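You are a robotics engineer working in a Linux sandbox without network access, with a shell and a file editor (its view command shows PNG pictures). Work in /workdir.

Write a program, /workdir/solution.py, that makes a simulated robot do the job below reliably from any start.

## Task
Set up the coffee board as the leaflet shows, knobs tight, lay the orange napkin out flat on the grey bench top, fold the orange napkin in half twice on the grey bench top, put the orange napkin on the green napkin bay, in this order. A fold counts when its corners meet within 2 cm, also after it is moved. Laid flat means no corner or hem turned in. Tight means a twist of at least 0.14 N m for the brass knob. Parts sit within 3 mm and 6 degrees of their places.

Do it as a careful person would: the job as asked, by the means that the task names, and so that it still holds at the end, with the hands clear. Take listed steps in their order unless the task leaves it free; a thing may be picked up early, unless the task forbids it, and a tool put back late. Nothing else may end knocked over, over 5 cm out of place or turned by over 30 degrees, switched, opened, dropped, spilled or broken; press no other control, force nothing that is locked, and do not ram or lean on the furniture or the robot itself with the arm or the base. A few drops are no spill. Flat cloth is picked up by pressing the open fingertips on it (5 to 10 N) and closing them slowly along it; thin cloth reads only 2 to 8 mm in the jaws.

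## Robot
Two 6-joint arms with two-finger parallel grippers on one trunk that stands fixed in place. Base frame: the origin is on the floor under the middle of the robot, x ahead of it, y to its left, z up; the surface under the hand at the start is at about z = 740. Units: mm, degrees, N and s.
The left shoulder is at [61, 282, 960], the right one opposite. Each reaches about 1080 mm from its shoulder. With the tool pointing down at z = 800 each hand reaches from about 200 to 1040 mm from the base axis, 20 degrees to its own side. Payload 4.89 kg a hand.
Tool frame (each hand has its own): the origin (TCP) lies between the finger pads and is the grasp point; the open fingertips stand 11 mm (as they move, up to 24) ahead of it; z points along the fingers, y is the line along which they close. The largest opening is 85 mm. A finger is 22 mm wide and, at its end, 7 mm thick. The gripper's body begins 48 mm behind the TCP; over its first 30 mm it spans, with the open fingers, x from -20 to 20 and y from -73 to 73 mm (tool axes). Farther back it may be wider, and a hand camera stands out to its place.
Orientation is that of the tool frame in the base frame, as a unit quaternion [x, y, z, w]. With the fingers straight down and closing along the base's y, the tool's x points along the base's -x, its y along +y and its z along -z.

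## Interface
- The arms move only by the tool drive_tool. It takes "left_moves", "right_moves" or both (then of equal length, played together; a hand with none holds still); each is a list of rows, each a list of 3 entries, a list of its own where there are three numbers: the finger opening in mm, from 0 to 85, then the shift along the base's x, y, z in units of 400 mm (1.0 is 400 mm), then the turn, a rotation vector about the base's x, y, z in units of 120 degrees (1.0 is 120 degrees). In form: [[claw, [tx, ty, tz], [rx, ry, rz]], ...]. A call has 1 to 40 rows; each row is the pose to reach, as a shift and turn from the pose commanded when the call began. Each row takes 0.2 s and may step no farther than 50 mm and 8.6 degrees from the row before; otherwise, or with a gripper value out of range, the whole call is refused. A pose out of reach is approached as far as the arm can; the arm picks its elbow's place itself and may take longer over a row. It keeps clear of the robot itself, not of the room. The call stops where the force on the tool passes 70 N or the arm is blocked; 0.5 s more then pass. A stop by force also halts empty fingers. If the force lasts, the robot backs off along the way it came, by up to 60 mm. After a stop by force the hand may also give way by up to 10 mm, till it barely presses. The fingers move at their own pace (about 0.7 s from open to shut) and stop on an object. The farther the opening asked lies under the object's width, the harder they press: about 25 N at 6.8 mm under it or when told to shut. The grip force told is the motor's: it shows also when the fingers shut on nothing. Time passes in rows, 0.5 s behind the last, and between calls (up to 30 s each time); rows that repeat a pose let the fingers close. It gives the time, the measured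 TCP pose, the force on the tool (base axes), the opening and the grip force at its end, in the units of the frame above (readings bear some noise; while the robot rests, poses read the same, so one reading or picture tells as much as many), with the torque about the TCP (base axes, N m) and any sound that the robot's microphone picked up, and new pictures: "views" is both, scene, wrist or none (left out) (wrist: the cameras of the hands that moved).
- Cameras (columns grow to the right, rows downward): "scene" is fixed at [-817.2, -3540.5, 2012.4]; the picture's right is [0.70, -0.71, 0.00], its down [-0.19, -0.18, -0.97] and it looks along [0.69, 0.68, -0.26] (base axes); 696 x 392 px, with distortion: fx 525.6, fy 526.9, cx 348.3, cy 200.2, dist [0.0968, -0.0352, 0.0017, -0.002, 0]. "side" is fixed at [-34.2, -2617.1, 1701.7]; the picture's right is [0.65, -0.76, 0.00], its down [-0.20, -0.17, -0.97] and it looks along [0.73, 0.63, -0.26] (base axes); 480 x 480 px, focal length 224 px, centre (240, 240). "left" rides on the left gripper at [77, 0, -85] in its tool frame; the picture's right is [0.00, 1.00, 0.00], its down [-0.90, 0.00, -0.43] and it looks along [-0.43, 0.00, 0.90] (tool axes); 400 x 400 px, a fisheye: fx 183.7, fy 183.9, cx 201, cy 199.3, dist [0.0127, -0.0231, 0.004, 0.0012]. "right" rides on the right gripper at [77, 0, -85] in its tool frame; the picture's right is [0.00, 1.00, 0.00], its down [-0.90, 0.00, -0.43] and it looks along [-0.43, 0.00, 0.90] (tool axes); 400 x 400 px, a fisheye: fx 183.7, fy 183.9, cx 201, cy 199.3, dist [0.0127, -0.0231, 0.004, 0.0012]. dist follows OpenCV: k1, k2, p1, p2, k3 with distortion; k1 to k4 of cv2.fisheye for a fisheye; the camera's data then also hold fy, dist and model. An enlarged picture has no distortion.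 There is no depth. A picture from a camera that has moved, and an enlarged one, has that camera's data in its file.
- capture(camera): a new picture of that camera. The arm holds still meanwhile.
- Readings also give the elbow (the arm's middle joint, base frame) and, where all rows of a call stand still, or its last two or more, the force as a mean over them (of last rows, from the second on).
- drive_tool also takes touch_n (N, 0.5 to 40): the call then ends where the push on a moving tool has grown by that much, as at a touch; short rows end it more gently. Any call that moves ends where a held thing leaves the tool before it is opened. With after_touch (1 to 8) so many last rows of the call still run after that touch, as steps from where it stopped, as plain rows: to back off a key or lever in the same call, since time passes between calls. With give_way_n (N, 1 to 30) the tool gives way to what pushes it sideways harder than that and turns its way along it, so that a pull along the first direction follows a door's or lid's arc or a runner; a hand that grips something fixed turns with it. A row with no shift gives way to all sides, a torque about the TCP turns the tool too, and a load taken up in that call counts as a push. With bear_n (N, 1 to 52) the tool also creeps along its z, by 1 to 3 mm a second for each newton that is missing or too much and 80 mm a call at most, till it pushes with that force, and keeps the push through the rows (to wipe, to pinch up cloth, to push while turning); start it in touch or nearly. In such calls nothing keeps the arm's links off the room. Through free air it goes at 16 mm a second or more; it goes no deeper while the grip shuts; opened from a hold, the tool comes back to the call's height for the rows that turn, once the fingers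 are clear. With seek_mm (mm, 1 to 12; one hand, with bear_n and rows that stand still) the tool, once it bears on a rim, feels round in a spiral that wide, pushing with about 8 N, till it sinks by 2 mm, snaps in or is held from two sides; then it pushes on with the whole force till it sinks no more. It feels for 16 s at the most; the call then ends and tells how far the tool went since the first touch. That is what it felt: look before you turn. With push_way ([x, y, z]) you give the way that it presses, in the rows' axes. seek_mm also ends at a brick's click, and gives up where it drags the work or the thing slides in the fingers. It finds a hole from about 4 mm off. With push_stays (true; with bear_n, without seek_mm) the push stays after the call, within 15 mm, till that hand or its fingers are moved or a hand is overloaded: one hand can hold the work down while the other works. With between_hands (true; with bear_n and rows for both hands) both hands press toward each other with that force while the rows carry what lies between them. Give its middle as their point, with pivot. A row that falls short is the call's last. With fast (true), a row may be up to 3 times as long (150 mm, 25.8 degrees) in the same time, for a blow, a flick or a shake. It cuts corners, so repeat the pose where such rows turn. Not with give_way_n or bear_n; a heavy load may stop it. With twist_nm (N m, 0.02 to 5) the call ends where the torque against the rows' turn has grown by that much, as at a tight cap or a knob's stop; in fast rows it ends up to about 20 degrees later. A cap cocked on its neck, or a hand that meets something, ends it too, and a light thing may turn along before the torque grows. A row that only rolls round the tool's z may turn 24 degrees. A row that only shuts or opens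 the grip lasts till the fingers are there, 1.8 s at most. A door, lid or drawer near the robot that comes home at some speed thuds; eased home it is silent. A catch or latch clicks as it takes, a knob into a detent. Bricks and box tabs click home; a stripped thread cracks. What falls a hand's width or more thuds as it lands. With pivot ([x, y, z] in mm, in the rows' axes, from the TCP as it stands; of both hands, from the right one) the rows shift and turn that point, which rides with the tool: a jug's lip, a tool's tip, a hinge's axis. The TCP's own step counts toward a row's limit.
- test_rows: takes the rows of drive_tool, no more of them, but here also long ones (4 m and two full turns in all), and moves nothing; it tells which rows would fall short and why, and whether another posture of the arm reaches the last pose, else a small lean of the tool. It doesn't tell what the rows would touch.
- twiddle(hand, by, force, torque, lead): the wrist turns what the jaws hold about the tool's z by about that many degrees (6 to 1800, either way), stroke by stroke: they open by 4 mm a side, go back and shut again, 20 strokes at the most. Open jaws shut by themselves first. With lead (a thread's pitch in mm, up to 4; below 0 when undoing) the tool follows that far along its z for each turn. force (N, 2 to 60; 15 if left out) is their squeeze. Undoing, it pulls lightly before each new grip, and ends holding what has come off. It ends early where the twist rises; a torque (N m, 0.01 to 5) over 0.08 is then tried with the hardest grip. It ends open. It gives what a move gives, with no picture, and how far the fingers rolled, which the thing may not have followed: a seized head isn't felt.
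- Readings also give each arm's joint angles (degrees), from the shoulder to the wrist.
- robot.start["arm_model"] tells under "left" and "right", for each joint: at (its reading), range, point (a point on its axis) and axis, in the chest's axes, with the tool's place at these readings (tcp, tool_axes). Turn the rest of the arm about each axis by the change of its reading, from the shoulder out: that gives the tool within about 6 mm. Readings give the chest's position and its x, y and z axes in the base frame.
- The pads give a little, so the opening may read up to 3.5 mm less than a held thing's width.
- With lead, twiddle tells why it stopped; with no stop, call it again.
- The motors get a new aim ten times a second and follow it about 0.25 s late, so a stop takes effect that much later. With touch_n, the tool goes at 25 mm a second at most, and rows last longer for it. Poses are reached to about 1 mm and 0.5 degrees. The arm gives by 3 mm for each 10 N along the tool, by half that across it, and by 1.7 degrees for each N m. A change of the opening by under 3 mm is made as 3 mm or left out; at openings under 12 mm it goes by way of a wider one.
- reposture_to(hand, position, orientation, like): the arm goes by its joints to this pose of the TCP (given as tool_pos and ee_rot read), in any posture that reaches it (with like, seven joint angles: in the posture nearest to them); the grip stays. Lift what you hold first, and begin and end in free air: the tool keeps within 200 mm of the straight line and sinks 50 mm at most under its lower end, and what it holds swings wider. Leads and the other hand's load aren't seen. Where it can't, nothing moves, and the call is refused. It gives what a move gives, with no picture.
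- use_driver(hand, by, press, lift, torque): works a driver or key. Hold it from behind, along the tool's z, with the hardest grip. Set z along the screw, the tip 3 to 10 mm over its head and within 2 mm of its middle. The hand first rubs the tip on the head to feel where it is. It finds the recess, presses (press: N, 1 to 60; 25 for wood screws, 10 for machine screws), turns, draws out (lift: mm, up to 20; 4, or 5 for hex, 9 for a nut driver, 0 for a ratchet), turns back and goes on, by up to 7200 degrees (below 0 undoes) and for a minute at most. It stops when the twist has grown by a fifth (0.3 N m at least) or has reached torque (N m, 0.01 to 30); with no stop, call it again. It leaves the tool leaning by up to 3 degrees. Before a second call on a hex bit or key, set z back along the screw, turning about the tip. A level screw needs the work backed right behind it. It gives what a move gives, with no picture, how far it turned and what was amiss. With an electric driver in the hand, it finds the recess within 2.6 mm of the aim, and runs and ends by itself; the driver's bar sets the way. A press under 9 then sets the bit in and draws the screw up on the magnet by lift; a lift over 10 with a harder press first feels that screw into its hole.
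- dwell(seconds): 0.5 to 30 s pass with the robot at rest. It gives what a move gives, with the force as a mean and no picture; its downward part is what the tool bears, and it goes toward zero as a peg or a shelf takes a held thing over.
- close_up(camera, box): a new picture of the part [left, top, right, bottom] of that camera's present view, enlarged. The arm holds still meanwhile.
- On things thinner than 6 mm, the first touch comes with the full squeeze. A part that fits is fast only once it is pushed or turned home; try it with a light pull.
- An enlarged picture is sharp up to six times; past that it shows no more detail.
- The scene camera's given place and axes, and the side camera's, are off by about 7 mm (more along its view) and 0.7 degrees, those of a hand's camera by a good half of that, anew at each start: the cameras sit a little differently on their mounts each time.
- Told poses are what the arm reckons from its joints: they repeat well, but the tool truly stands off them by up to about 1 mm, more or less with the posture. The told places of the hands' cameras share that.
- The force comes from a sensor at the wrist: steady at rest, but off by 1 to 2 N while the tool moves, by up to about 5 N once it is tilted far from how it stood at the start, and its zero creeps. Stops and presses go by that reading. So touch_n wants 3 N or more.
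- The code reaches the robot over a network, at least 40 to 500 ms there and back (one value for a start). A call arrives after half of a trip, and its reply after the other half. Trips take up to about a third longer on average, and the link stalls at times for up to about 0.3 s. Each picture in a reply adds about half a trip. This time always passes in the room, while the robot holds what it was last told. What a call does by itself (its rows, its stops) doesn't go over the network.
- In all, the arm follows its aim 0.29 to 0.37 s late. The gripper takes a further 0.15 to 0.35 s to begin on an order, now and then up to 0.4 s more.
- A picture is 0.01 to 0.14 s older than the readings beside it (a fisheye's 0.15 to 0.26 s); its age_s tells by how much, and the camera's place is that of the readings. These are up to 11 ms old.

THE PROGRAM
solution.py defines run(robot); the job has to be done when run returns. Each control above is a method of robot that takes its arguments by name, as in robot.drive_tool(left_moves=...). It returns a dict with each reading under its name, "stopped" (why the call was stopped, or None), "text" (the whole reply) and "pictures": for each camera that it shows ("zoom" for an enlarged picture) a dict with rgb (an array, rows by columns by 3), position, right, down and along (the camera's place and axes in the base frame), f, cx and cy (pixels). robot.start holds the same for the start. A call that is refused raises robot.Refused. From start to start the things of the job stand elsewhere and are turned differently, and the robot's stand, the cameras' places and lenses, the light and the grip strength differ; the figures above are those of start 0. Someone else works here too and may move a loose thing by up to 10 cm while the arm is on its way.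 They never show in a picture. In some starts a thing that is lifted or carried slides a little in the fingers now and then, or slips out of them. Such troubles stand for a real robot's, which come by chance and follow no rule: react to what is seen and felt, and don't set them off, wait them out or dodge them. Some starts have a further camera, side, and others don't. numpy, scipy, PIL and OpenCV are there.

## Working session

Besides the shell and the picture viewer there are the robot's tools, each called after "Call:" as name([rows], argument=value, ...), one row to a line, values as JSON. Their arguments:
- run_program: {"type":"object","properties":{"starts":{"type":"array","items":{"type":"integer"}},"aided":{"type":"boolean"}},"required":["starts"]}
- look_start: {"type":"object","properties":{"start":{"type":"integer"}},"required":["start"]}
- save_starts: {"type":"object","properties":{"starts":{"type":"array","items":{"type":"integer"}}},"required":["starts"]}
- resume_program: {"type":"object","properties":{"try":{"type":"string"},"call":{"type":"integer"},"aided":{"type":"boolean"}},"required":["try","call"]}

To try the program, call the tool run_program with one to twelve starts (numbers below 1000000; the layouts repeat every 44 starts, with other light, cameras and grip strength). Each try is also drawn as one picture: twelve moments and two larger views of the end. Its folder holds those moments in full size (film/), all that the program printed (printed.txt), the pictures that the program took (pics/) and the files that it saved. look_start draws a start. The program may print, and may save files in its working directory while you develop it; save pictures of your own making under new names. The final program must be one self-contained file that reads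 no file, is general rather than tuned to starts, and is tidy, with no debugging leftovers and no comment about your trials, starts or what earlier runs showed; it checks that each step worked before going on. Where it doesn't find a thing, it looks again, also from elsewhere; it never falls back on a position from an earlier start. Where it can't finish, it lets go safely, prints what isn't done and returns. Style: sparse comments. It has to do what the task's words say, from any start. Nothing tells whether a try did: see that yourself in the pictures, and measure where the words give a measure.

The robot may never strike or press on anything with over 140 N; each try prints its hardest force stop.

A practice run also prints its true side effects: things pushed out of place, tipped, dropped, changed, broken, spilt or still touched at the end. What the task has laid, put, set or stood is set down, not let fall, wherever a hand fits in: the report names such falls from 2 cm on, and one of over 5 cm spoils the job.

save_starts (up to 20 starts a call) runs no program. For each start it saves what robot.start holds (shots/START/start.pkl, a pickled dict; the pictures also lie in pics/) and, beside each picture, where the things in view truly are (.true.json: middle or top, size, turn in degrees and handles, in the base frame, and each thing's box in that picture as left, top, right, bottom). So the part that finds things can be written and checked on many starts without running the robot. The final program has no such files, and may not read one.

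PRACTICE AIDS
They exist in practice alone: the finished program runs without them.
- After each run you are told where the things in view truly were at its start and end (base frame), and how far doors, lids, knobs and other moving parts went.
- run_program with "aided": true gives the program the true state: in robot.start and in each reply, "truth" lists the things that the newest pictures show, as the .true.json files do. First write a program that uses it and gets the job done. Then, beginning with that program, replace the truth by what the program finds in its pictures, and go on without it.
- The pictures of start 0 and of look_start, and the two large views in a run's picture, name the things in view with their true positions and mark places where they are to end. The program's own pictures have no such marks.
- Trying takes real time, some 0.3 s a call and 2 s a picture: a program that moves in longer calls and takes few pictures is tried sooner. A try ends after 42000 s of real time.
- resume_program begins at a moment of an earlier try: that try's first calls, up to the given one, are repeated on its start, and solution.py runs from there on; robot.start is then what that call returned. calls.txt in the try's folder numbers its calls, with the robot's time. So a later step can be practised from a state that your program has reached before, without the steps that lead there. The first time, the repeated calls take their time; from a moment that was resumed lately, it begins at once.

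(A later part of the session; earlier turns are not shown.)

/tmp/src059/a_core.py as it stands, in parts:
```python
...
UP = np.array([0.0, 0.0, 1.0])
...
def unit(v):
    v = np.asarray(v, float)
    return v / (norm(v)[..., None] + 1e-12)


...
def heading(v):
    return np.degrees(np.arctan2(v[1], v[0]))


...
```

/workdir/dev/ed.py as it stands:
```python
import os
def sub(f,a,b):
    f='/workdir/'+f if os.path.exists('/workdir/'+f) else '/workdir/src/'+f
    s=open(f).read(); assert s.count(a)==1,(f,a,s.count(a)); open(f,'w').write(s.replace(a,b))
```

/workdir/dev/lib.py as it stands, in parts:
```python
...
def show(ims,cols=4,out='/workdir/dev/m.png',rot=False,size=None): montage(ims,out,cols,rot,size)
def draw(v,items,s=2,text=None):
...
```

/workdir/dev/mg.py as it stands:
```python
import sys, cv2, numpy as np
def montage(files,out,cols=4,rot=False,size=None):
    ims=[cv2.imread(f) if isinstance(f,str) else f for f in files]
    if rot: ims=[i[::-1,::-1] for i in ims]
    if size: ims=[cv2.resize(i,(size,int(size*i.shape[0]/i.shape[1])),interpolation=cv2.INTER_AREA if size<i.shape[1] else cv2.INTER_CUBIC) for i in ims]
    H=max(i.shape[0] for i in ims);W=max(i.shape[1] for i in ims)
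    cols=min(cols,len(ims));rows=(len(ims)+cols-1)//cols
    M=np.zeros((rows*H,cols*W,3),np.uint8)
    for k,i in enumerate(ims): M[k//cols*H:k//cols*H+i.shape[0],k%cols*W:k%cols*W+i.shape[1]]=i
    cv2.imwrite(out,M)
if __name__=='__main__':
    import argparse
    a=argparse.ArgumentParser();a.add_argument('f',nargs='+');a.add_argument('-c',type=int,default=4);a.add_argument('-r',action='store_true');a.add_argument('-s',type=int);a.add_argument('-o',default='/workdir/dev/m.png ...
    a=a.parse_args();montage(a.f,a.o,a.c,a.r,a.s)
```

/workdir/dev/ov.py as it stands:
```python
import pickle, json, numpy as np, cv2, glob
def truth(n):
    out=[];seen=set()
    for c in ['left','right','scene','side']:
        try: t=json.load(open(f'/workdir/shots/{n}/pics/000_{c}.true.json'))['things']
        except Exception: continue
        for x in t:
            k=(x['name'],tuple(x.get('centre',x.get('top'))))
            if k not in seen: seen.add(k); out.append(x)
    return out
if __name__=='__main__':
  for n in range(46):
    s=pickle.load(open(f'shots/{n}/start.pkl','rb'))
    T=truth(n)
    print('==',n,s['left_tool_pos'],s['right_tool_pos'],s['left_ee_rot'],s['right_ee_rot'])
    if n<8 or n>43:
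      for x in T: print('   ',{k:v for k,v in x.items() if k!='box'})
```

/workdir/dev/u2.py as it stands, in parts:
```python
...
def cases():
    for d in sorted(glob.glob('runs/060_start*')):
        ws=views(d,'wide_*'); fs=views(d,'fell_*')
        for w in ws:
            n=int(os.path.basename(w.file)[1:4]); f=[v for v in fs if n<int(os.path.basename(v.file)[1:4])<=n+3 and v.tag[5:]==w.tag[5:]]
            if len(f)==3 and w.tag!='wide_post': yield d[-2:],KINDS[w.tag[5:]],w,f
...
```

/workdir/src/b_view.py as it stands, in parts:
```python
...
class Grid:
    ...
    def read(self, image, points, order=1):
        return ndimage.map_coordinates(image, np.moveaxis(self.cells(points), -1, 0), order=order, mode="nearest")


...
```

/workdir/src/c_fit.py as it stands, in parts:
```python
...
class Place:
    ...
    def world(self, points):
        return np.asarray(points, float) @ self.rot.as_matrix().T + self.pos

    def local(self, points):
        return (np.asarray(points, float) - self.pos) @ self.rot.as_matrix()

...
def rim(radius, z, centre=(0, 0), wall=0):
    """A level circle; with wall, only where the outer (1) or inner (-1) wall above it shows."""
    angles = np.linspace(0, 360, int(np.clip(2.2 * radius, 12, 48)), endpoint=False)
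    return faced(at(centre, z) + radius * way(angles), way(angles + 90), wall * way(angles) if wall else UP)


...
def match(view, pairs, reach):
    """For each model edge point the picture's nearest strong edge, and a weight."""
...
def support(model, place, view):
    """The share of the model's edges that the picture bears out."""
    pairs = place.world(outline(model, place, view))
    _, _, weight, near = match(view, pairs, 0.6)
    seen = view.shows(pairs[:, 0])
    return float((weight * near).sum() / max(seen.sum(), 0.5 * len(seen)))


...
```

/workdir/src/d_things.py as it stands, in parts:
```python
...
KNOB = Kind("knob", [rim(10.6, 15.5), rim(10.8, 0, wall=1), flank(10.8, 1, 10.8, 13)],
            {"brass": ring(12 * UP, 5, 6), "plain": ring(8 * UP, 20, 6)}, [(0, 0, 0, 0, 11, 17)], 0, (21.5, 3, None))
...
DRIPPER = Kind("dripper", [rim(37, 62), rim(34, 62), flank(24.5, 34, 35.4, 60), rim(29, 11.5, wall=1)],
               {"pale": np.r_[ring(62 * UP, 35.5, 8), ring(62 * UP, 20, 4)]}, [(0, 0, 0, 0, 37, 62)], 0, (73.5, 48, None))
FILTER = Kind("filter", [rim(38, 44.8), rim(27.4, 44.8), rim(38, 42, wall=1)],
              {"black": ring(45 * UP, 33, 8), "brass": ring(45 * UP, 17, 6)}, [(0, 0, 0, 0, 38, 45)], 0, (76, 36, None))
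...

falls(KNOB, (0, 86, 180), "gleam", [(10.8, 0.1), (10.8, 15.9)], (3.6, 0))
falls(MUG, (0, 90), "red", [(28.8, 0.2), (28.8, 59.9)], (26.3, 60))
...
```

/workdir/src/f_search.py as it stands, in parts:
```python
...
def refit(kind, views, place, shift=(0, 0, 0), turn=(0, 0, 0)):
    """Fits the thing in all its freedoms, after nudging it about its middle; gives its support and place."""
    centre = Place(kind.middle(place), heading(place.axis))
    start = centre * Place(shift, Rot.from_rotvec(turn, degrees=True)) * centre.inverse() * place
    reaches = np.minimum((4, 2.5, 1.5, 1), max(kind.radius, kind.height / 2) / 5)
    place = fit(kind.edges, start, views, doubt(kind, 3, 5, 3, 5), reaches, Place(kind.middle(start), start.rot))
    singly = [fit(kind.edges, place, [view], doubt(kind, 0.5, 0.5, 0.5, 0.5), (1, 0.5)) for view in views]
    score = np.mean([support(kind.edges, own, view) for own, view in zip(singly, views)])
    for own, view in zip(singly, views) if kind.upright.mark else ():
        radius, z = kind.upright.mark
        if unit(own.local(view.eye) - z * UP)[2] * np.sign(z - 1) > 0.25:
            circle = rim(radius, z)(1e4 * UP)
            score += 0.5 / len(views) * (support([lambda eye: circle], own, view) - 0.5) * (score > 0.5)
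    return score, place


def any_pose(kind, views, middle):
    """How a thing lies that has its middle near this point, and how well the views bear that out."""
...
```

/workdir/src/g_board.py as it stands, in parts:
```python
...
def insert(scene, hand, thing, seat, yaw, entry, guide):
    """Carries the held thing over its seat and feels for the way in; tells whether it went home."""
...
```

View /workdir/dev/m.png

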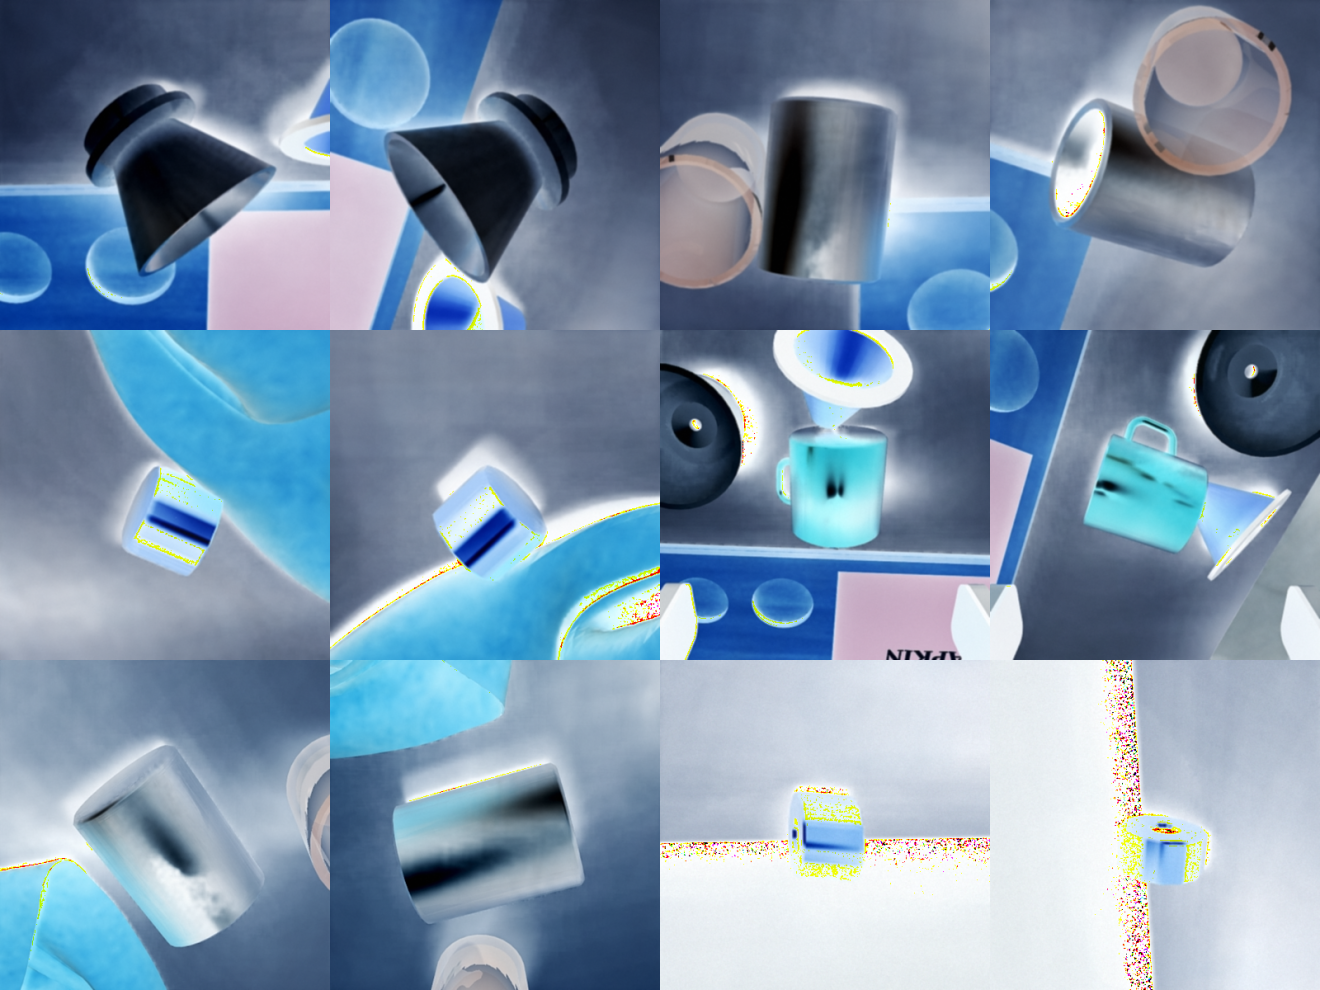

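```bash
cd /workdir && cat dev/lib.py | head -50; cat src/c_fit.py | sed -n 1,178p
```

```text
import sys,glob,pickle,json,os
exec(''.join(open(f).read() for f in sorted(glob.glob('/workdir/src/*.py'))))
def trace(*a): pass
def keep(*a): pass
def versus(*a): return ''
def log(*a): print(*a)
np.set_printoptions(precision=2,suppress=True,linewidth=200)
class FH:
    def __init__(s,name): s.name=name; s.white=None; s.mount=np.zeros(6); s.side=1 if name=='left' else -1
def views(d,pat='*'):
    H={n:FH(n) for n in('left','right')}; out=[]
    for f in sorted(glob.glob(f'{d}/v[0-9][0-9][0-9]_{pat}.pkl')):
        r=pickle.load(open(f,'rb')); h=H[r['hand']]; h.pos,h.rot,h.width=r['tool'][0],Rot.from_quat(r['tool'][1]),r['tool'][2]
        if 'mount' in r:
            h=FH(r['hand']); h.pos,h.rot,h.width=r['tool'][0],Rot.from_quat(r['tool'][1]),r['tool'][2]; h.mount=r['mount']; h.white=r['white']
        v=View(r['data'],h); v.call=r.get('call'); v.tag=r['tag']; v.file=f; v.extra=r.get('extra'); out.append(v)
    return out
def bgr(v,s=1):
    im=np.clip(v.rgb,0,255).astype(np.uint8)[:,:,::-1].copy()
    return cv2.resize(im,None,fx=s,fy=s,interpolation=cv2.INTER_CUBIC) if s!=1 else im
sys.path.insert(0,'/workdir/dev')
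from mg import montage
def show(ims,cols=4,out='/workdir/dev/m.png',rot=False,size=None): montage(ims,out,cols,rot,size)
def draw(v,items,s=2,text=None):
    im=bgr(v,s)
    for model,place in items:
        pairs=place.world(outline(model,place,v)); 
        if not len(pairs): continue
        px=v.project(pairs[:,0]); _,_,w,near=match(v,pairs,0.6)
        for p,ok in zip(px,(w>.3)&near):
            cv2.circle(im,tuple(np.round(((p+.5)*s-.5)*8).astype(int)),int(9+2*s),(0,255,0) if ok else (255,0,255),-1,cv2.LINE_AA,3)
    if text: cv2.putText(im,text,(3,18),0,.55,(255,255,255),3); cv2.putText(im,text,(3,18),0,.55,(0,0,0),1)
    return im
def measure(build,g0,items,slack,reaches=(1.5,1,.7,.5,.5),mount=False,gs=2.0):
    """joint fit of shape parameters; items: list of [place, views]"""
    keys=list(g0); g=np.array([g0[k] for k in keys],float); free=np.flatnonzero(slack)
    for reach in reaches:
        hands=list({id(v.hand):v.hand for _,vs in items for v in vs}.values()) if mount else []
        n=len(g)+len(items)*len(free)+6*len(hands)
        H=np.zeros((n,n)); b=np.zeros(n); rows=[]
        M=build(**dict(zip(keys,g))); Ms=[build(**dict(zip(keys,g+1e-3*np.eye(len(g))[k]))) for k in range(len(g))]
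        for i,(pl,vs) in enumerate(items):
            for v in vs:
                v.mounted(v.hand.mount); e=outline(M,pl,v); q,a,w,_=match(v,pl.world(e),reach)
                f=lambda pl,e:((v.project(pl.world(e[:,0]))-q)*a).sum(1)
                r=f(pl,e); J=np.zeros((len(r),n))
                for k,m in enumerate(Ms):
                    e2=outline(m,pl,v)
                    if len(e2)==len(e): J[:,k]=(f(pl,e2)-r)/1e-3
                for j,k in enumerate(free):
# ---------------------------------------------------------------- edge models

class Place:
    """Where a thing stands: the middle of its underside, and its orientation."""

    def __init__(self, pos, rot=0.0):
        self.pos, self.rot = np.array(pos, float), rot if isinstance(rot, Rot) else spin(rot)

    @property
    def yaw(self):
        return wrap(heading(self.rot.apply([0, 1, 0])) - 90)

    @property
    def axis(self):
        return self.rot.apply(UP)

    @property
    def lean(self):
        return np.degrees(np.arccos(np.clip(self.axis[2], -1, 1)))

    def tilt(self, yaw):
        """The tilt at which a hand with this yaw points from the thing's top to its foot."""
        return np.degrees(np.arctan2(-self.axis @ way(yaw), self.axis[2]))

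    def world(self, points):
        return np.asarray(points, float) @ self.rot.as_matrix().T + self.pos

    def local(self, points):
        return (np.asarray(points, float) - self.pos) @ self.rot.as_matrix()

    def __mul__(self, inner):
        return Place(self.world(inner.pos), self.rot * inner.rot)

    def inverse(self):
        return Place(self.local(np.zeros(3)), self.rot.inv())


def faced(points, along, *faces):
    """Edge points with their direction, seen wherever one of the adjoining faces is."""
    pairs = np.stack([points, points + 0.5 * unit(along)], 1)
    return lambda eye: pairs[np.any([(unit(eye - points) * face).sum(-1) > 0.08 for face in faces], 0)]


def rim(radius, z, centre=(0, 0), wall=0):
    """A level circle; with wall, only where the outer (1) or inner (-1) wall above it shows."""
    angles = np.linspace(0, 360, int(np.clip(2.2 * radius, 12, 48)), endpoint=False)
    return faced(at(centre, z) + radius * way(angles), way(angles + 90), wall * way(angles) if wall else UP)


def bar(a, b, *faces):
    a, b = np.array(a, float), np.array(b, float)
    count = int(np.clip(norm(b - a) / 3, 5, 24))
    return faced(a + np.outer((np.arange(count) + 0.7) / (count + 0.4), b - a), b - a, *(faces or [UP]))


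def oblong(half, z, centre=(0, 0), foot=None):
    """A level rectangle; with foot, also the block's edges down to that height."""
    corners = [at(np.multiply(half, signs) + centre, z) for signs in ((1, -1), (1, 1), (-1, 1), (-1, -1))]
    edges = []
    for k, corner in enumerate(corners):
        after = corners[(k + 1) % 4]
        edges.append(bar(corner, after))
        if foot is not None:
            edges.append(bar(corner, at(corner, foot), way(90 * k), way(90 * k - 90)))
        if foot == 0:
            edges.append(bar(at(corner, 0), at(after, 0), way(90 * k)))
    return edges


def flank(r0, z0, r1, z1):
    """The two outlines of a cone or cylinder."""
    def seen(eye):
        cosine = (r0 + (r1 - r0) / (z1 - z0) * (eye[2] - z0)) / norm(eye[:2])
        if abs(cosine) > 0.9:
            return np.zeros((0, 2, 3))
        sides = [way(heading(eye) + sign * np.degrees(np.arccos(cosine))) for sign in (1, -1)]
        return np.concatenate([bar(r0 * s + z0 * UP, r1 * s + z1 * UP, unit(eye))(eye) for s in sides])
    return seen


def tube(a, b, radius):
    def seen(eye):
        side = radius * unit(np.cross(np.subtract(b, a), eye - a))
        return np.concatenate([bar(a + s, b + s, unit(eye - a))(eye) for s in (side, -side)])
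    return seen


def lathe(profile, mark):
    """The edges of a turned thing from any side; the profile runs from the foot up, and mark is a further circle."""
    radii, heights = np.array(profile, float).T
    circles = [rim(*circle)(1e4 * UP) for circle in (*profile, mark)]
    walls = [flank(*low, *high) for low, high in zip(profile, profile[1:]) if high[1] - low[1] > 8]

    def seen(eye):
        pairs = np.concatenate(circles + [wall(eye) for wall in walls])
        sight = pairs[:, :1] + unit(eye - pairs[:, :1]) * np.arange(1.5, 80, 1.5)[:, None]
        return pairs[(norm(sight[..., :2]) > np.interp(sight[..., 2], heights, radii, 0, 0) - 0.2).all(1)]
    return seen


def outline(model, place, view):
    eye = place.local(view.eye)
    return np.concatenate([edge(eye) for edge in model])


def edge_profiles(view, pairs, reach):
    """Edge strength across each projected model edge, from reach (mm) before it to reach after it."""
    pixels = view.project(pairs)
    along = unit(pixels[:, 1] - pixels[:, 0])
    across, pixels = along[:, ::-1] * [1, -1], pixels[:, 0]
    scale = view.focal[0] / np.median(norm(pairs[:, 0] - view.eye))
    half = int(np.ceil(max(reach * scale, 1.5))) + 4
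    steps = np.arange(-half, half + 1.0)
    line = pixels[:, None] + steps[:, None] * across[:, None]
    colours = np.mean([view.sample(line + k * along[:, None]) for k in (-2, -1, 0, 1, 2)], 0)
    slope = norm(ndimage.gaussian_filter1d(colours, 1.0, axis=1, order=1))
    strength = slope / (norm(colours).mean(1, keepdims=True) + 60)
    return pixels, across, steps[3:-3], strength[:, 3:-3], scale


def match(view, pairs, reach):
    """For each model edge point the picture's nearest strong edge, and a weight."""
    pixels, across, steps, strength, scale = edge_profiles(view, pairs, reach)
    before, here, after = strength[:, :-2], strength[:, 1:-1], strength[:, 2:]
    merit = np.sqrt(here) * (here >= before) * (here > after) * np.exp(-0.8 * (steps[1:-1] / steps[-1]) ** 2)
    pick = np.arange(len(pairs)), merit.argmax(1)
    offset = steps[1:-1][pick[1]] + ((after - before) / np.maximum(2 * (2 * here - before - after), 1e-9))[pick]
    weight = np.clip(here[pick] / 0.02 - 0.3, 0, 1) * (merit[pick] > 0) * view.shows(pairs[:, 0])
    offset = np.where(weight > 0, offset, 0)
    return pixels + offset[:, None] * across, across, weight, np.abs(offset) < max(1.0, 0.4 * scale)


def support(model, place, view):
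    """The share of the model's edges that the picture bears out."""
    pairs = place.world(outline(model, place, view))
    _, _, weight, near = match(view, pairs, 0.6)
    seen = view.shows(pairs[:, 0])
    return float((weight * near).sum() / max(seen.sum(), 0.5 * len(seen)))


def fit(model, place, views, slack, reaches=(3, 1.5, 0.8, 0.5), axes=None, mount=False):
    """Pulls the model onto the edges in the views; slack is the doubt in x, y, z and the turns about them."""
    axes = axes or Place(place.pos)
    hand = views[0].hand
    slack = np.r_[slack, [3, 3, 3, 0.5, 0.5, 0.5] if mount else np.zeros(6)]
    free, change = np.flatnonzero(slack), np.zeros(12)

    def moved(change):
        for view in views if mount else ():
            view.mounted(change[6:])
        return axes * Place(change[:3], Rot.from_rotvec(change[3:6], degrees=True)) * axes.inverse() * place

    def misses(change):
        trial = moved(change)
        return np.concatenate([((view.project(trial.world(pairs[:, 0])) - found[0]) * found[1]).sum(1)
                               for view, pairs, found in zip(views, edges, matches)])

    change[6:] = hand.mount
    for reach in reaches:
        trial = moved(change)
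        edges = [outline(model, trial, view) for view in views]
        matches = [match(view, trial.world(pairs), reach) for view, pairs in zip(views, edges)]
        sure = np.concatenate([found[2] for found in matches])
        width = np.concatenate([np.full(len(pairs), max(0.5, 0.3 * reach * view.focal[0] / norm(trial.pos - view.eye)))
                                for view, pairs in zip(views, edges)])
        start = misses(change)
        slopes = np.column_stack([(misses(change + 0.01 * np.eye(12)[k]) - start) / 0.01 for k in free])
        step = np.zeros(len(free))
        for _ in range(6):
            weight = sure / (1 + ((start + slopes @ step) / width) ** 2) / (4 * width ** 2)
            step = -np.linalg.solve(slopes.T @ (slopes * weight[:, None]) + np.diag(slack[free] ** -2.0),
                                    slopes.T @ (weight * start) + change[free] / slack[free] ** 2)
        change[free] += step
    if mount:
        hand.mount = change[6:]
    return moved(change)
```

```bash
cd /workdir && cat > dev/u5.py <<'EOF'
__name__='x'
exec(open('/workdir/dev/u2.py').read())
ims=[]
for d,kind,w,fs in sorted(cases(),key=lambda c:c[1].name):
    c=np.array(w.extra[0]['centre'])+[5,-4,0]
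    if kind is not KNOB or w.extra[0]['tilt'] not in (0,180,1,179): continue
    s,p=any_pose(kind.fallen,fs,c)
    s2,p2=refit(kind.fallen,fs,p,turn=(0,180,0))
    print(d,w.extra[0]['tilt'],s,p.pos,p.lean,s2,p2.pos,p2.lean)
    for v in fs: ims+=[draw(v,[(kind.fallen.edges,p2)],2,d)]
show(ims,3,size=440)
EOF
python3 dev/u5.py
```

```text
   poses [1039.   -6.  748.] [(0.82, 4, 42), (0.51, 79, -167), (0.81, 4, 48)] flipped 0.64 colour 0.9444444444444444
31 180 0.8222222222222223 [1034.06   -2.49  740.38] 3.755537460304375 0.6355245378282335 [1034.88   -1.73  756.15] 176.06224366374778
```

View /workdir/dev/m.png

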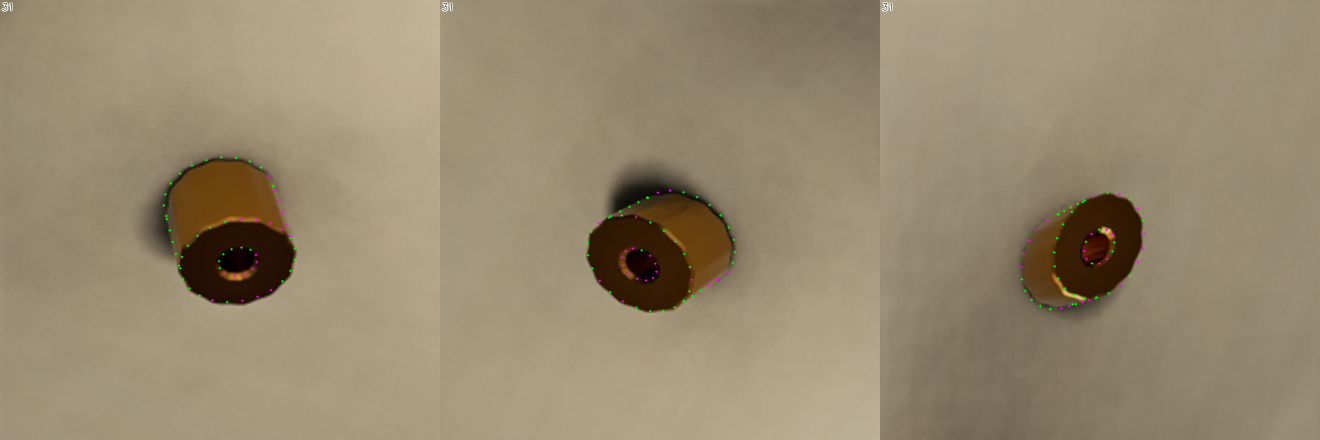

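```bash
cd /workdir && cat > /tmp/e1.py <<'EOF'
import sys; sys.path.insert(0,'/workdir/dev')
from ed import sub
sub('f_search.py','''            circle = rim(radius, z)(1e4 * UP)
            score += 0.5 / len(views) * (support([lambda eye: circle], own, view) - 0.5) * (score > 0.5)
''','''            marked = match(view, own.world(rim(radius, z)(1e4 * UP)), 0.7)[2].mean()
            score += 0.5 / len(views) * (marked - 0.55) * (score > 0.5)
''')
sub('d_things.py','[(10.8, 0.1), (10.8, 15.9)], (3.6, 0))','[(10.8, 0.1), (10.8, 15.9)], (3.3, 0))')
EOF
python3 /tmp/e1.py; cat > dev/u6.py <<'EOF'
__name__='x'
exec(open('/workdir/dev/u2.py').read())
from multiprocessing import Pool
C=[c for c in sorted(cases(),key=lambda c:c[1].name) if c[1] not in (FILTER,DRIPPER)]
log=lambda *a:None
for d,kind,w,fs in C:
    c=np.array(w.extra[0]['centre'])+[5,-4,0]
    s,p=any_pose(kind.fallen,fs,c)
    s2,p2=refit(kind.fallen,fs,p,turn=(0,180,0))
    def marks(p):
        r,z=kind.mark
        return [round(float(match(v,p.world(rim(r,z)(1e4*UP)),.7)[2].mean()),2) for v in fs if unit(p.local(v.eye)-z*UP)[2]*np.sign(z-1)>.25]
    print(d,kind.name,w.extra[0]['tilt'],round(s,2),round(p.lean),round(heading(p.axis)),marks(p),'| flip',round(s2,2),marks(p2))
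EOF
nproc; python3 dev/u6.py
```

```text
2
31 glass 86 0.79 85 -47 [0.82] | flip 0.45 []
36 glass 87 0.78 86 -96 [] | flip 0.54 []
39 glass 86 0.76 86 -74 [0.64] | flip 0.46 []
41 glass 87 0.81 86 -61 [0.83] | flip 0.5 []
28 knob 86 0.92 92 106 [0.77] | flip 0.86 []
29 knob 86 0.84 86 97 [] | flip 0.66 [0.14]
31 knob 180 1.03 178 -71 [1.0, 0.92, 0.92] | flip 0.78 []
31 knob 86 0.81 87 -116 [] | flip 0.66 [0.27]
36 knob 86 0.79 87 167 [] | flip 0.64 [0.1]
42 knob 86 0.6 93 -90 [] | flip 0.45 [0.83]
28 milk pot 101 0.87 101 33 [] | flip 0.74 [0.41]
29 milk pot 70 0.94 70 -7 [1.0, 0.98] | flip 0.81 []
31 milk pot 91 0.75 92 154 [] | flip 0.71 []
34 milk pot 90 0.78 91 36 [] | flip 0.74 []
37 milk pot 89 0.78 90 -131 [] | flip 0.74 []
39 milk pot 90 0.73 92 -88 [] | flip 0.64 []
41 milk pot 90 0.77 91 170 [] | flip 0.7 []
29 mug 90 0.7 91 28 [] | flip 0.67 []
31 mug 90 0.68 91 0 [] | flip 0.62 []
36 mug 90 0.77 91 78 [] | flip 0.72 []
37 mug 90 0.68 91 40 [] | flip 0.66 []
39 mug 90 0.75 91 101 [] | flip 0.69 []
41 mug 90 0.76 91 -53 [] | flip 0.75 []
34 sugar pot 90 0.72 90 -150 [] | flip 0.68 []
39 sugar pot 90 0.77 91 -42 [] | flip 0.67 []
42 sugar pot 90 0.82 89 11 [] | flip 0.79 []
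```

```bash
cd /workdir && cat src/h_cloth.py
```

```text
# ---------------------------------------------------------------- seeing cloth

SIDE = 272.0
QUARTERS = np.array([(-1, 1, 0), (1, 1, 0), (1, -1, 0), (-1, -1, 0)], float)  # near left, far left, far right, near right


def largest(mask):
    labels, count = ndimage.label(ndimage.binary_opening(mask))
    return ndimage.binary_fill_holes(labels == np.bincount(labels[labels > 0]).argmax()) if count else labels > 0


class Sheet:
    """The napkin as some pictures show it, laid out on the level that it lies on."""

    def __init__(self, scene, views, centre, reach=330, board=None):
        self.views, self.grid = views, Grid.around(centre, reach, 1.5)
        self.level = BENCH + (12 if board else 2)
        points = self.grid.points(self.level)
        ground = np.abs(board.place.local(points) - BAY)[..., :2].max(-1) < 88 if board else points[..., 0] > scene.front + 5
        seen = [scene.open_to(view, points, [board]) & ground for view in views]
        self.masks = [largest(known & (likeness(view.tones(points), "orange") > 0.9)) for view, known in zip(views, seen)]
        self.mask = largest(np.any(self.masks, 0) & np.all([mask | ~known for mask, known in zip(self.masks, seen)], 0))
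        self.share = self.mask.sum() * (self.grid.pitch / SIDE) ** 2
        if self.share < 0.04:
            raise Trouble("the napkin is not where it was")
        fringe = ndimage.binary_dilation(self.mask, iterations=2)
        self.overhangs, self.cut = (fringe & ~ground).sum() > 10, (fringe & ground & ~np.any(seen, 0)).sum() > 10
        self.depths = ndimage.distance_transform_edt(self.mask) * self.grid.pitch
        self.middle = at(points[self.mask].mean(0), BENCH)
        cells = max(cv2.findContours(self.mask.astype(np.uint8), cv2.RETR_EXTERNAL, cv2.CHAIN_APPROX_NONE)[0], key=len)[:, 0]
        line = self.grid.place(ndimage.gaussian_filter1d(cells[:, ::-1].astype(float), 1.0, 0, mode="wrap"), BENCH)
        run = np.cumsum(norm(line - np.roll(line, 1, 0)))
        line = np.column_stack([np.interp(np.arange(0, run[-1], 2.0), run, c, period=run[-1]) for c in line.T])
        self.outline = line if np.cross(line, np.roll(line, -1, 0))[:, 2].sum() > 0 else line[::-1]
        centre, size, angle = cv2.minAreaRect(line[:, :2].astype(np.float32))
        self.place = Place(at(centre, BENCH), wrap(angle, 90))
        self.size = np.array(size[::-1] if round((angle - self.place.yaw) / 90) % 2 else size)

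    def depth(self, points):
        """How far points lie inside the outline."""
        return self.grid.read(self.depths, np.reshape(points, (-1, 3)))

    def angles(self, span):
        """The outline's inner angle at each of its points, between its neighbours this far away."""
        ahead, behind = (np.roll(self.outline, by, 0) - self.outline for by in (-span // 2, span // 2))
        return (heading(behind.T) - heading(ahead.T)) % 360

    def tips(self):
        """Where on the outline it comes to a point, and at what angle."""
        angles = (self.angles(16) + self.angles(40)) / 2
        index = np.flatnonzero((angles < 150) & (angles <= ndimage.minimum_filter1d(angles, 25, mode="wrap")))
        return index, angles[index]

    def corner(self, guess, outward):
        """The farthest point of the cloth in that direction near the guess; two pictures give its height."""
        found = []
        for view, mask in zip(self.views, self.masks):
            points = self.grid.place(np.argwhere(mask), self.level)
            points = points[norm((points - guess)[:, :2]) < 50]
            if len(points):
                far = points @ outward
                point = points[far > far.max() - 1.5].mean(0) + 0.7 * outward
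                if view.shows(ring(point, 7, 8)).all():
                    found.append((point, (view.eye - point) / (view.eye[2] - self.level)))
        if not found:
            raise Trouble("a corner of the napkin is hidden")
        (a, up_a), (b, up_b) = found[0], found[-1]
        rise = np.clip((a - b) @ (up_b - up_a) / ((up_b - up_a) @ (up_b - up_a) + 1e-3), -1, 25)
        return (a + b + rise * (up_a + up_b)) / 2

    def corners(self):
        outwards = unit(self.place.rot.apply(QUARTERS))
        return np.array([self.corner(self.outline[(self.outline @ outward).argmax()], outward) for outward in outwards])

    def chamfers(self):
        """How far each corner falls short of the point where its two hems would meet."""
        shorts = []
        for outward in unit(self.place.rot.apply(QUARTERS)):
            line = np.roll(self.outline, -(self.outline @ outward).argmax(), 0)
            hems = line[9:24], line[-24:-9]
            normals = [np.cross(hem[-1] - hem[0], UP)[:2] for hem in hems]
            meeting = np.linalg.lstsq(normals, [normal @ hem.mean(0)[:2] for normal, hem in zip(normals, hems)], rcond=0.05)[0]
            shorts.append((meeting - line[0, :2]) @ outward[:2])
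        return np.array(shorts)

    def squareness(self):
        """The shortest side, and the bluntest corner's angle."""
        index = (self.outline @ self.place.rot.apply(QUARTERS).T).argmax(0)
        corners = self.outline[index]
        return norm(corners - np.roll(corners, 1, 0)).min(), self.angles(30)[index].max()


# ---------------------------------------------------------------- moving the hands on cloth

def fingertips(point, height=0.0, opening=0.0):
    """The TCP that puts the upright fingertips this high over a point of the bench."""
    return at(point, BENCH + height + tip(opening))


def bulk(hand, pos, turn, opening=0.0):
    """The hand, wrist and forearm as balls (x, y, z, radius)."""
    rot, half = frame(*turn), opening / 2
    balls = np.array([(0, 0, 10, 14 + half), (0, 0, -35, 36 + half), (0, 39 + half / 4, -62, 27), (0, -39 - half / 4, -62, 27),
                      (-35, 0, -100, 28), (45, 0, -100, 28), (80, 0, -100, 26), (0, 0, -150, 48), (0, 0, -hand.length, 64)], float)
    balls[:, :3] = rot.apply(balls[:, :3]) + pos
    joint = hand.posture(pos, rot)[3]
    back = unit(hand.base + 450 * UP - joint)
    arm = [(*point, 62) for point in ((joint + balls[-1, :3]) / 2, joint, joint + 110 * back, joint + 220 * back)]
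    return np.r_[balls, arm]


def hands_apart(poses, opening):
    """The gap between the two arms in these poses."""
    a, b = (bulk(hand, pos, turn, opening) for hand, (pos, turn) in poses.items())
    return (norm(a[:, None, :3] - b[:, :3]) - a[:, None, 3] - b[:, 3]).min()


def arm_room(scene, hand, pos, turn):
    """The gap between the wrist or forearm and the nearest thing."""
    balls = bulk(hand, pos, turn)[7:]
    return min((np.hypot(*np.maximum(thing.gaps(balls[:, :3]), 0)) - balls[:, 3:]).min() for thing in scene.things)


def move(stops, **options):
    """Takes one hand or both through their stops, and makes sure that they got there."""
    hand = next(iter(stops))
    reply = hand.bot.together(*map(stops.get, hand.bot.hands), **options) if len(stops) == 2 else hand.go(*stops[hand], **options)
    guarded(reply)
    for hand, own in stops.items():
        goals = [stop[0] for stop in own if stop[0] is not None]
        if goals and norm(hand.pos - goals[-1]) > 12:
            log('SHORT', hand.name, hand.pos, goals[-1], hand.turn, hand.bot.now[hand.name + '_joint angles'], reply['text'][-300:])  #dev
            raise Trouble(f"the {hand.name} hand did not get to its place")


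def bring(scene, poses, opening):
    """Brings one hand or both to poses (position, turn); a hand with none makes way."""
    for hand in poses if len(poses) == 1 else ():
        if abs(hand.other.pos[1] - poses[hand][0][1]) < 400 or abs(hand.other.pos[1] - hand.pos[1]) < 250:
            park(scene, hand.other)
    move({hand: way_to(scene, hand, pos, turn, opening) for hand, (pos, turn) in poses.items()})


def look(scene, reach=240):
    """Finds the napkin on the bench, with one camera on either side above it."""
    spots = [(scene.front + 170, scene.one(BOARD).place.pos[1] + y) for y in (-400, -650, -150, 100)]
    for _ in range(8):
        centre = at(scene.napkin, BENCH)
        above = at(np.maximum(centre + [20, 0, 0], [scene.front + 100, -np.inf, 0]), 1040)
        bring(scene, {hand: (within_reach(hand, above + [0, 150 * hand.side, 0], (0, 0)), (0, 0)) for hand in scene.bot.hands}, 85)
        try:
            sheet = Sheet(scene, [close_up(hand, ring(centre, reach)) for hand in scene.bot.hands], centre, reach + 90)
            scene.napkin = sheet.middle
            if not sheet.cut or reach > 300:
                return sheet
        except Trouble:
            if reach > 300:
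                scene.napkin, spots = spots[0], spots[1:] + spots[:1]
        reach = min(reach + 110, 320)
    raise Lost("the napkin is not to be found on the bench")


def touch_down(scene, pins, opening, height=50, level=0.0):
    """Stands the fingertips just over the cloth; pins gives each hand its point and yaw."""
    bring(scene, {hand: (fingertips(point, level + height), (yaw, 0)) for hand, (point, yaw) in pins.items()}, opening)
    move({hand: [(fingertips(point, level + 3, opening),), (None,)] for hand, (point, _) in pins.items()}, step=20)


def bear(paths, force):
    """Presses down along paths of (opening, level shift, turn)."""
    for hand, rows in paths.items():
        hand.claw, hand.turn[0] = float(rows[-1][0]), hand.turn[0] + rows[-1][2]
    moves = {hand.name + "_moves": [[float(claw), list(at(shift, 0) / 400), [0, 0, turn / 120]] for claw, shift, turn in rows]
             for hand, rows in paths.items()}
    guarded(hand.bot.call("drive_tool", **moves, bear_n=force))


def lift_off(hands, height=60):
    move({hand: [(hand.pos + 14 * UP,), (hand.pos + height * UP,)] for hand in hands}, step=15)


def ramp(count):
    """Shares of a move in so many steps, with a rest before and after."""
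    count = int(np.clip(np.ceil(count), 1, 35))
    return np.r_[0, 0, 0, np.arange(1, count + 1) / count, 1, 1]


def slide(scene, sheet, centre, goal, turn=0.0, hand=None):
    """Presses on the napkin and takes it along: its point centre goes to the goal, and it turns about it."""
    centre, goal = at(centre, BENCH), at(goal, BENCH)
    count = int(norm(goal - centre) / 330) + 1
    best = (-np.inf,)
    spots = sheet.grid.points(BENCH)[::5, ::5][sheet.mask[::5, ::5]]
    ends = goal + spin(turn).apply(spots - centre)
    lead = (spots - sheet.middle) @ (goal - centre) / (norm(goal - centre) + 3 * abs(turn) + 1e-6)
    for yaw in np.arange(-75, 91, 15.0):
        firm = np.min([sheet.depth(spots + by * way(yaw + 90)) for by in (-44, 44)], 0)
        merit = 4 * np.minimum(firm, 24) + 0.3 * lead - 0.2 * norm(spots - sheet.middle) - abs(yaw + turn / 2) / 30
        merit -= 5 * np.maximum(scene.front + 22 + 44 * abs(way(yaw + turn)[1]) - ends[:, 0], 0)
        best = max(best, (merit.max(), yaw, merit.argmax()))
    _, yaw, k = best
    ways = [(spots[k], yaw), (ends[k], yaw + turn)]
    hand = hand or max(scene.bot.hands, key=lambda hand: min(hand.posture(fingertips(p), frame(y))[0] for p, y in ways))
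    touch_down(scene, {hand: ways[0]}, 80, 75)
    for part in range(count):
        shares = (part + ramp(max(norm(ends[k] - spots[k]) / 10, abs(turn) / 6) / count)) / count
        path = [centre + (goal - centre) * s + spin(turn * s).apply(spots[k] - centre) for s in shares]
        bear({hand: [(80, point - path[0], turn * (s - shares[0])) for point, s in zip(path, shares)]}, 4)
    lift_off([hand])
    scene.napkin, scene.hems = goal + spin(turn).apply(sheet.middle - centre), scene.hems + turn


def pull(scene, paths, turns):
    """Both hands press on the napkin and take two of its points along their paths, turning as they go."""
    hands = scene.bot.hands
    touch_down(scene, {hand: (path[0], -turns[-1] / 2) for hand, path in zip(hands, paths)}, 16)
    bear({hand: [(16, point - path[0], turn) for point, turn in zip(path, turns)] for hand, path in zip(hands, paths)}, 5)
    log('  pull', turns[-1], [hand.force for hand in hands])  #dev
    lift_off(hands)


def wipe_hem(scene, sheet):
    """Slides the near hem over the bench's edge and back, which unrolls whatever is tucked under it."""
    hand, centre = scene.bot.right, sheet.place.pos
    for lead, goal in ((-25, scene.front + sheet.size[0] / 2 - 65), (sheet.size[0] / 2 - 55, workplace(scene)[0])):
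        shift = np.array([goal - centre[0], 0, 0])
        touch_down(scene, {hand: (centre + [lead, 0, 0], 0)}, 80)
        bear({hand: [(80, s * shift, 0) for s in ramp(norm(shift) / 11)]}, 4)
        lift_off([hand])
        scene.napkin = centre = centre + shift


def has_cloth(hand):
    return hand.claw == 0 and 0.7 < hand.width < 14


def check_cloth(hands):
    if not all(map(has_cloth, hands)):
        raise Trouble("the napkin slipped out of the fingers")


def pinch(scene, nips, opening, level=0.0):
    """Gathers the cloth under the fingertips; where there is room the inner finger stays, so as not to pull against the other hand."""
    inward = {hand: way(yaw - 90 * hand.side) for hand, (_, yaw) in nips.items()}
    creep = (len(nips) - 1) / 2
    while creep > 0 and hands_apart({hand: (fingertips(point + creep * opening * inward[hand]), (yaw, 0))
                                     for hand, (point, yaw) in nips.items()}, 0) < 0:
        creep -= 0.0625
    touch_down(scene, nips, opening, level=level)
    claws = [opening] * 5 + list(range(opening - 4, 2, -4)) + [0] * 4
    bear({hand: [(claw, inward[hand] * (opening - claw) * creep, 0) for claw in claws] for hand in nips}, 7)
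    move({hand: [(hand.pos + 14 * UP,), (None,)] for hand in nips}, step=7)
    log('  pinch', opening, creep, [(hand.name, hand.width, hand.force[1]) for hand in nips])  #dev


def tauten(bot, most):
    """Draws the hands apart until the cloth between them is tight; tells how far they went in all."""
    across, before = unit(at(bot.left.pos - bot.right.pos, 0)), norm(bot.left.pos - bot.right.pos)
    steps = np.linspace(0, most / 2, int(np.clip(most / 4, 2, 40)) + 1)[1:]
    bot.call("drive_tool", **{hand.name + "_moves": [[0, list(across * hand.side * step / 400), [0, 0, 0]] for step in steps]
                              for hand in bot.hands}, touch_n=3)
    log('  taut', before, norm(bot.left.pos - bot.right.pos), [(hand.width, hand.force[1]) for hand in bot.hands])  #dev
    return norm(bot.left.pos - bot.right.pos) - before


def carry(bot, stops, step=35.0):
    """Moves the cloth between the upright hands through stops (x, y, fingertip height), turning it to face ahead."""
    across, middle = at(bot.left.pos - bot.right.pos, 0), (bot.left.pos + bot.right.pos) / 2
    now, paths = np.r_[middle - fingertips((0, 0)), heading(across) - 90], {hand: [] for hand in bot.hands}
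    first = now[3]
    for stop in stops:
        goal = np.r_[stop, 0]
        for state in np.linspace(now, goal, int(abs(now[3]) / 12) + 2)[1:]:
            for hand in bot.hands:
                point = at(state, 0) + hand.side * norm(across) / 2 * way(state[3] + 90)
                paths[hand].append((fingertips(point, state[2]), (hand.turn[0] + state[3] - first, 0)))
        now = goal
    move({hand: path + [(None,)] for hand, path in paths.items()}, step=step)


def draw_back(hands):
    """Draws the open fingers out lengthwise, and takes the hands up and upright."""
    backs = {hand: hand.pos - hand.rot.apply(50 * UP) for hand in hands}
    move({hand: [(back,)] for hand, back in backs.items()}, step=12)
    move({hand: [(at(back, max(back[2], 900)),), (at(back, max(back[2], 960)), (0, 0, 0))] for hand, back in backs.items()})


# ---------------------------------------------------------------- gripping cloth by its faces

def sidelong(hand, point, height, flip=0.0, opening=0.0):
    """The stop that puts the lower pad's tip there, the hand lying along the bench's edge; flip 1 turns it over."""
    across = np.interp(point[1] * hand.side, (-190, -90), (1, 0))  # reaching across, the wrist nears the bench and its stop
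    turn = (-hand.side * (76 + 28 * flip), 54 - 5 * across, -hand.side * (90 + (165 - 12 * across) * flip))
    below = frame(*turn[:2]).apply([opening / 2, 0, tip(opening)])
    return at(point, BENCH + height) - below, turn, opening


def scoop(scene, corners, depth):
    """Takes corners that hang over the bench's front edge between the pads; tells where the pads' tips are."""
    tips = {hand: np.array([scene.front - 13, corner[1] - hand.side * depth, BENCH]) for hand, corner in corners.items()}
    clear = {hand: point + [0, hand.side * (depth + 25), 0] for hand, point in tips.items()}
    halfway = {hand: (at(point + [20, 45 * hand.side, 0], 900), (-41 * hand.side, 25, -45 * hand.side)) for hand, point in clear.items()}
    bring(scene, halfway, 78)
    move({hand: [sidelong(hand, point, 50, 0, 78), (None,)] for hand, point in clear.items()}, step=40)
    move({hand: [sidelong(hand, clear[hand], -44, 0, 78), sidelong(hand, point, -44, 0, 78), (None,)]
          for hand, point in tips.items()}, step=15)
    move({hand: [sidelong(hand, point, 0, 0, 78), (None,)] +
          [sidelong(hand, point, 2, 0, opening) for opening in (64, 50, 37, 24, 12, 0, 0, 0, 0)]
          for hand, point in tips.items()}, step=8)
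    log('  scoop', [(hand.width, hand.force) for hand in tips])  #dev
    if not all(map(has_cloth, tips)):
        move({hand: [sidelong(hand, point, 0, 0, 78)] * 4 + [sidelong(hand, point, -30, 0, 78)] for hand, point in tips.items()}, step=15)
        raise Trouble("a corner of the napkin missed the pads")
    return tips
```

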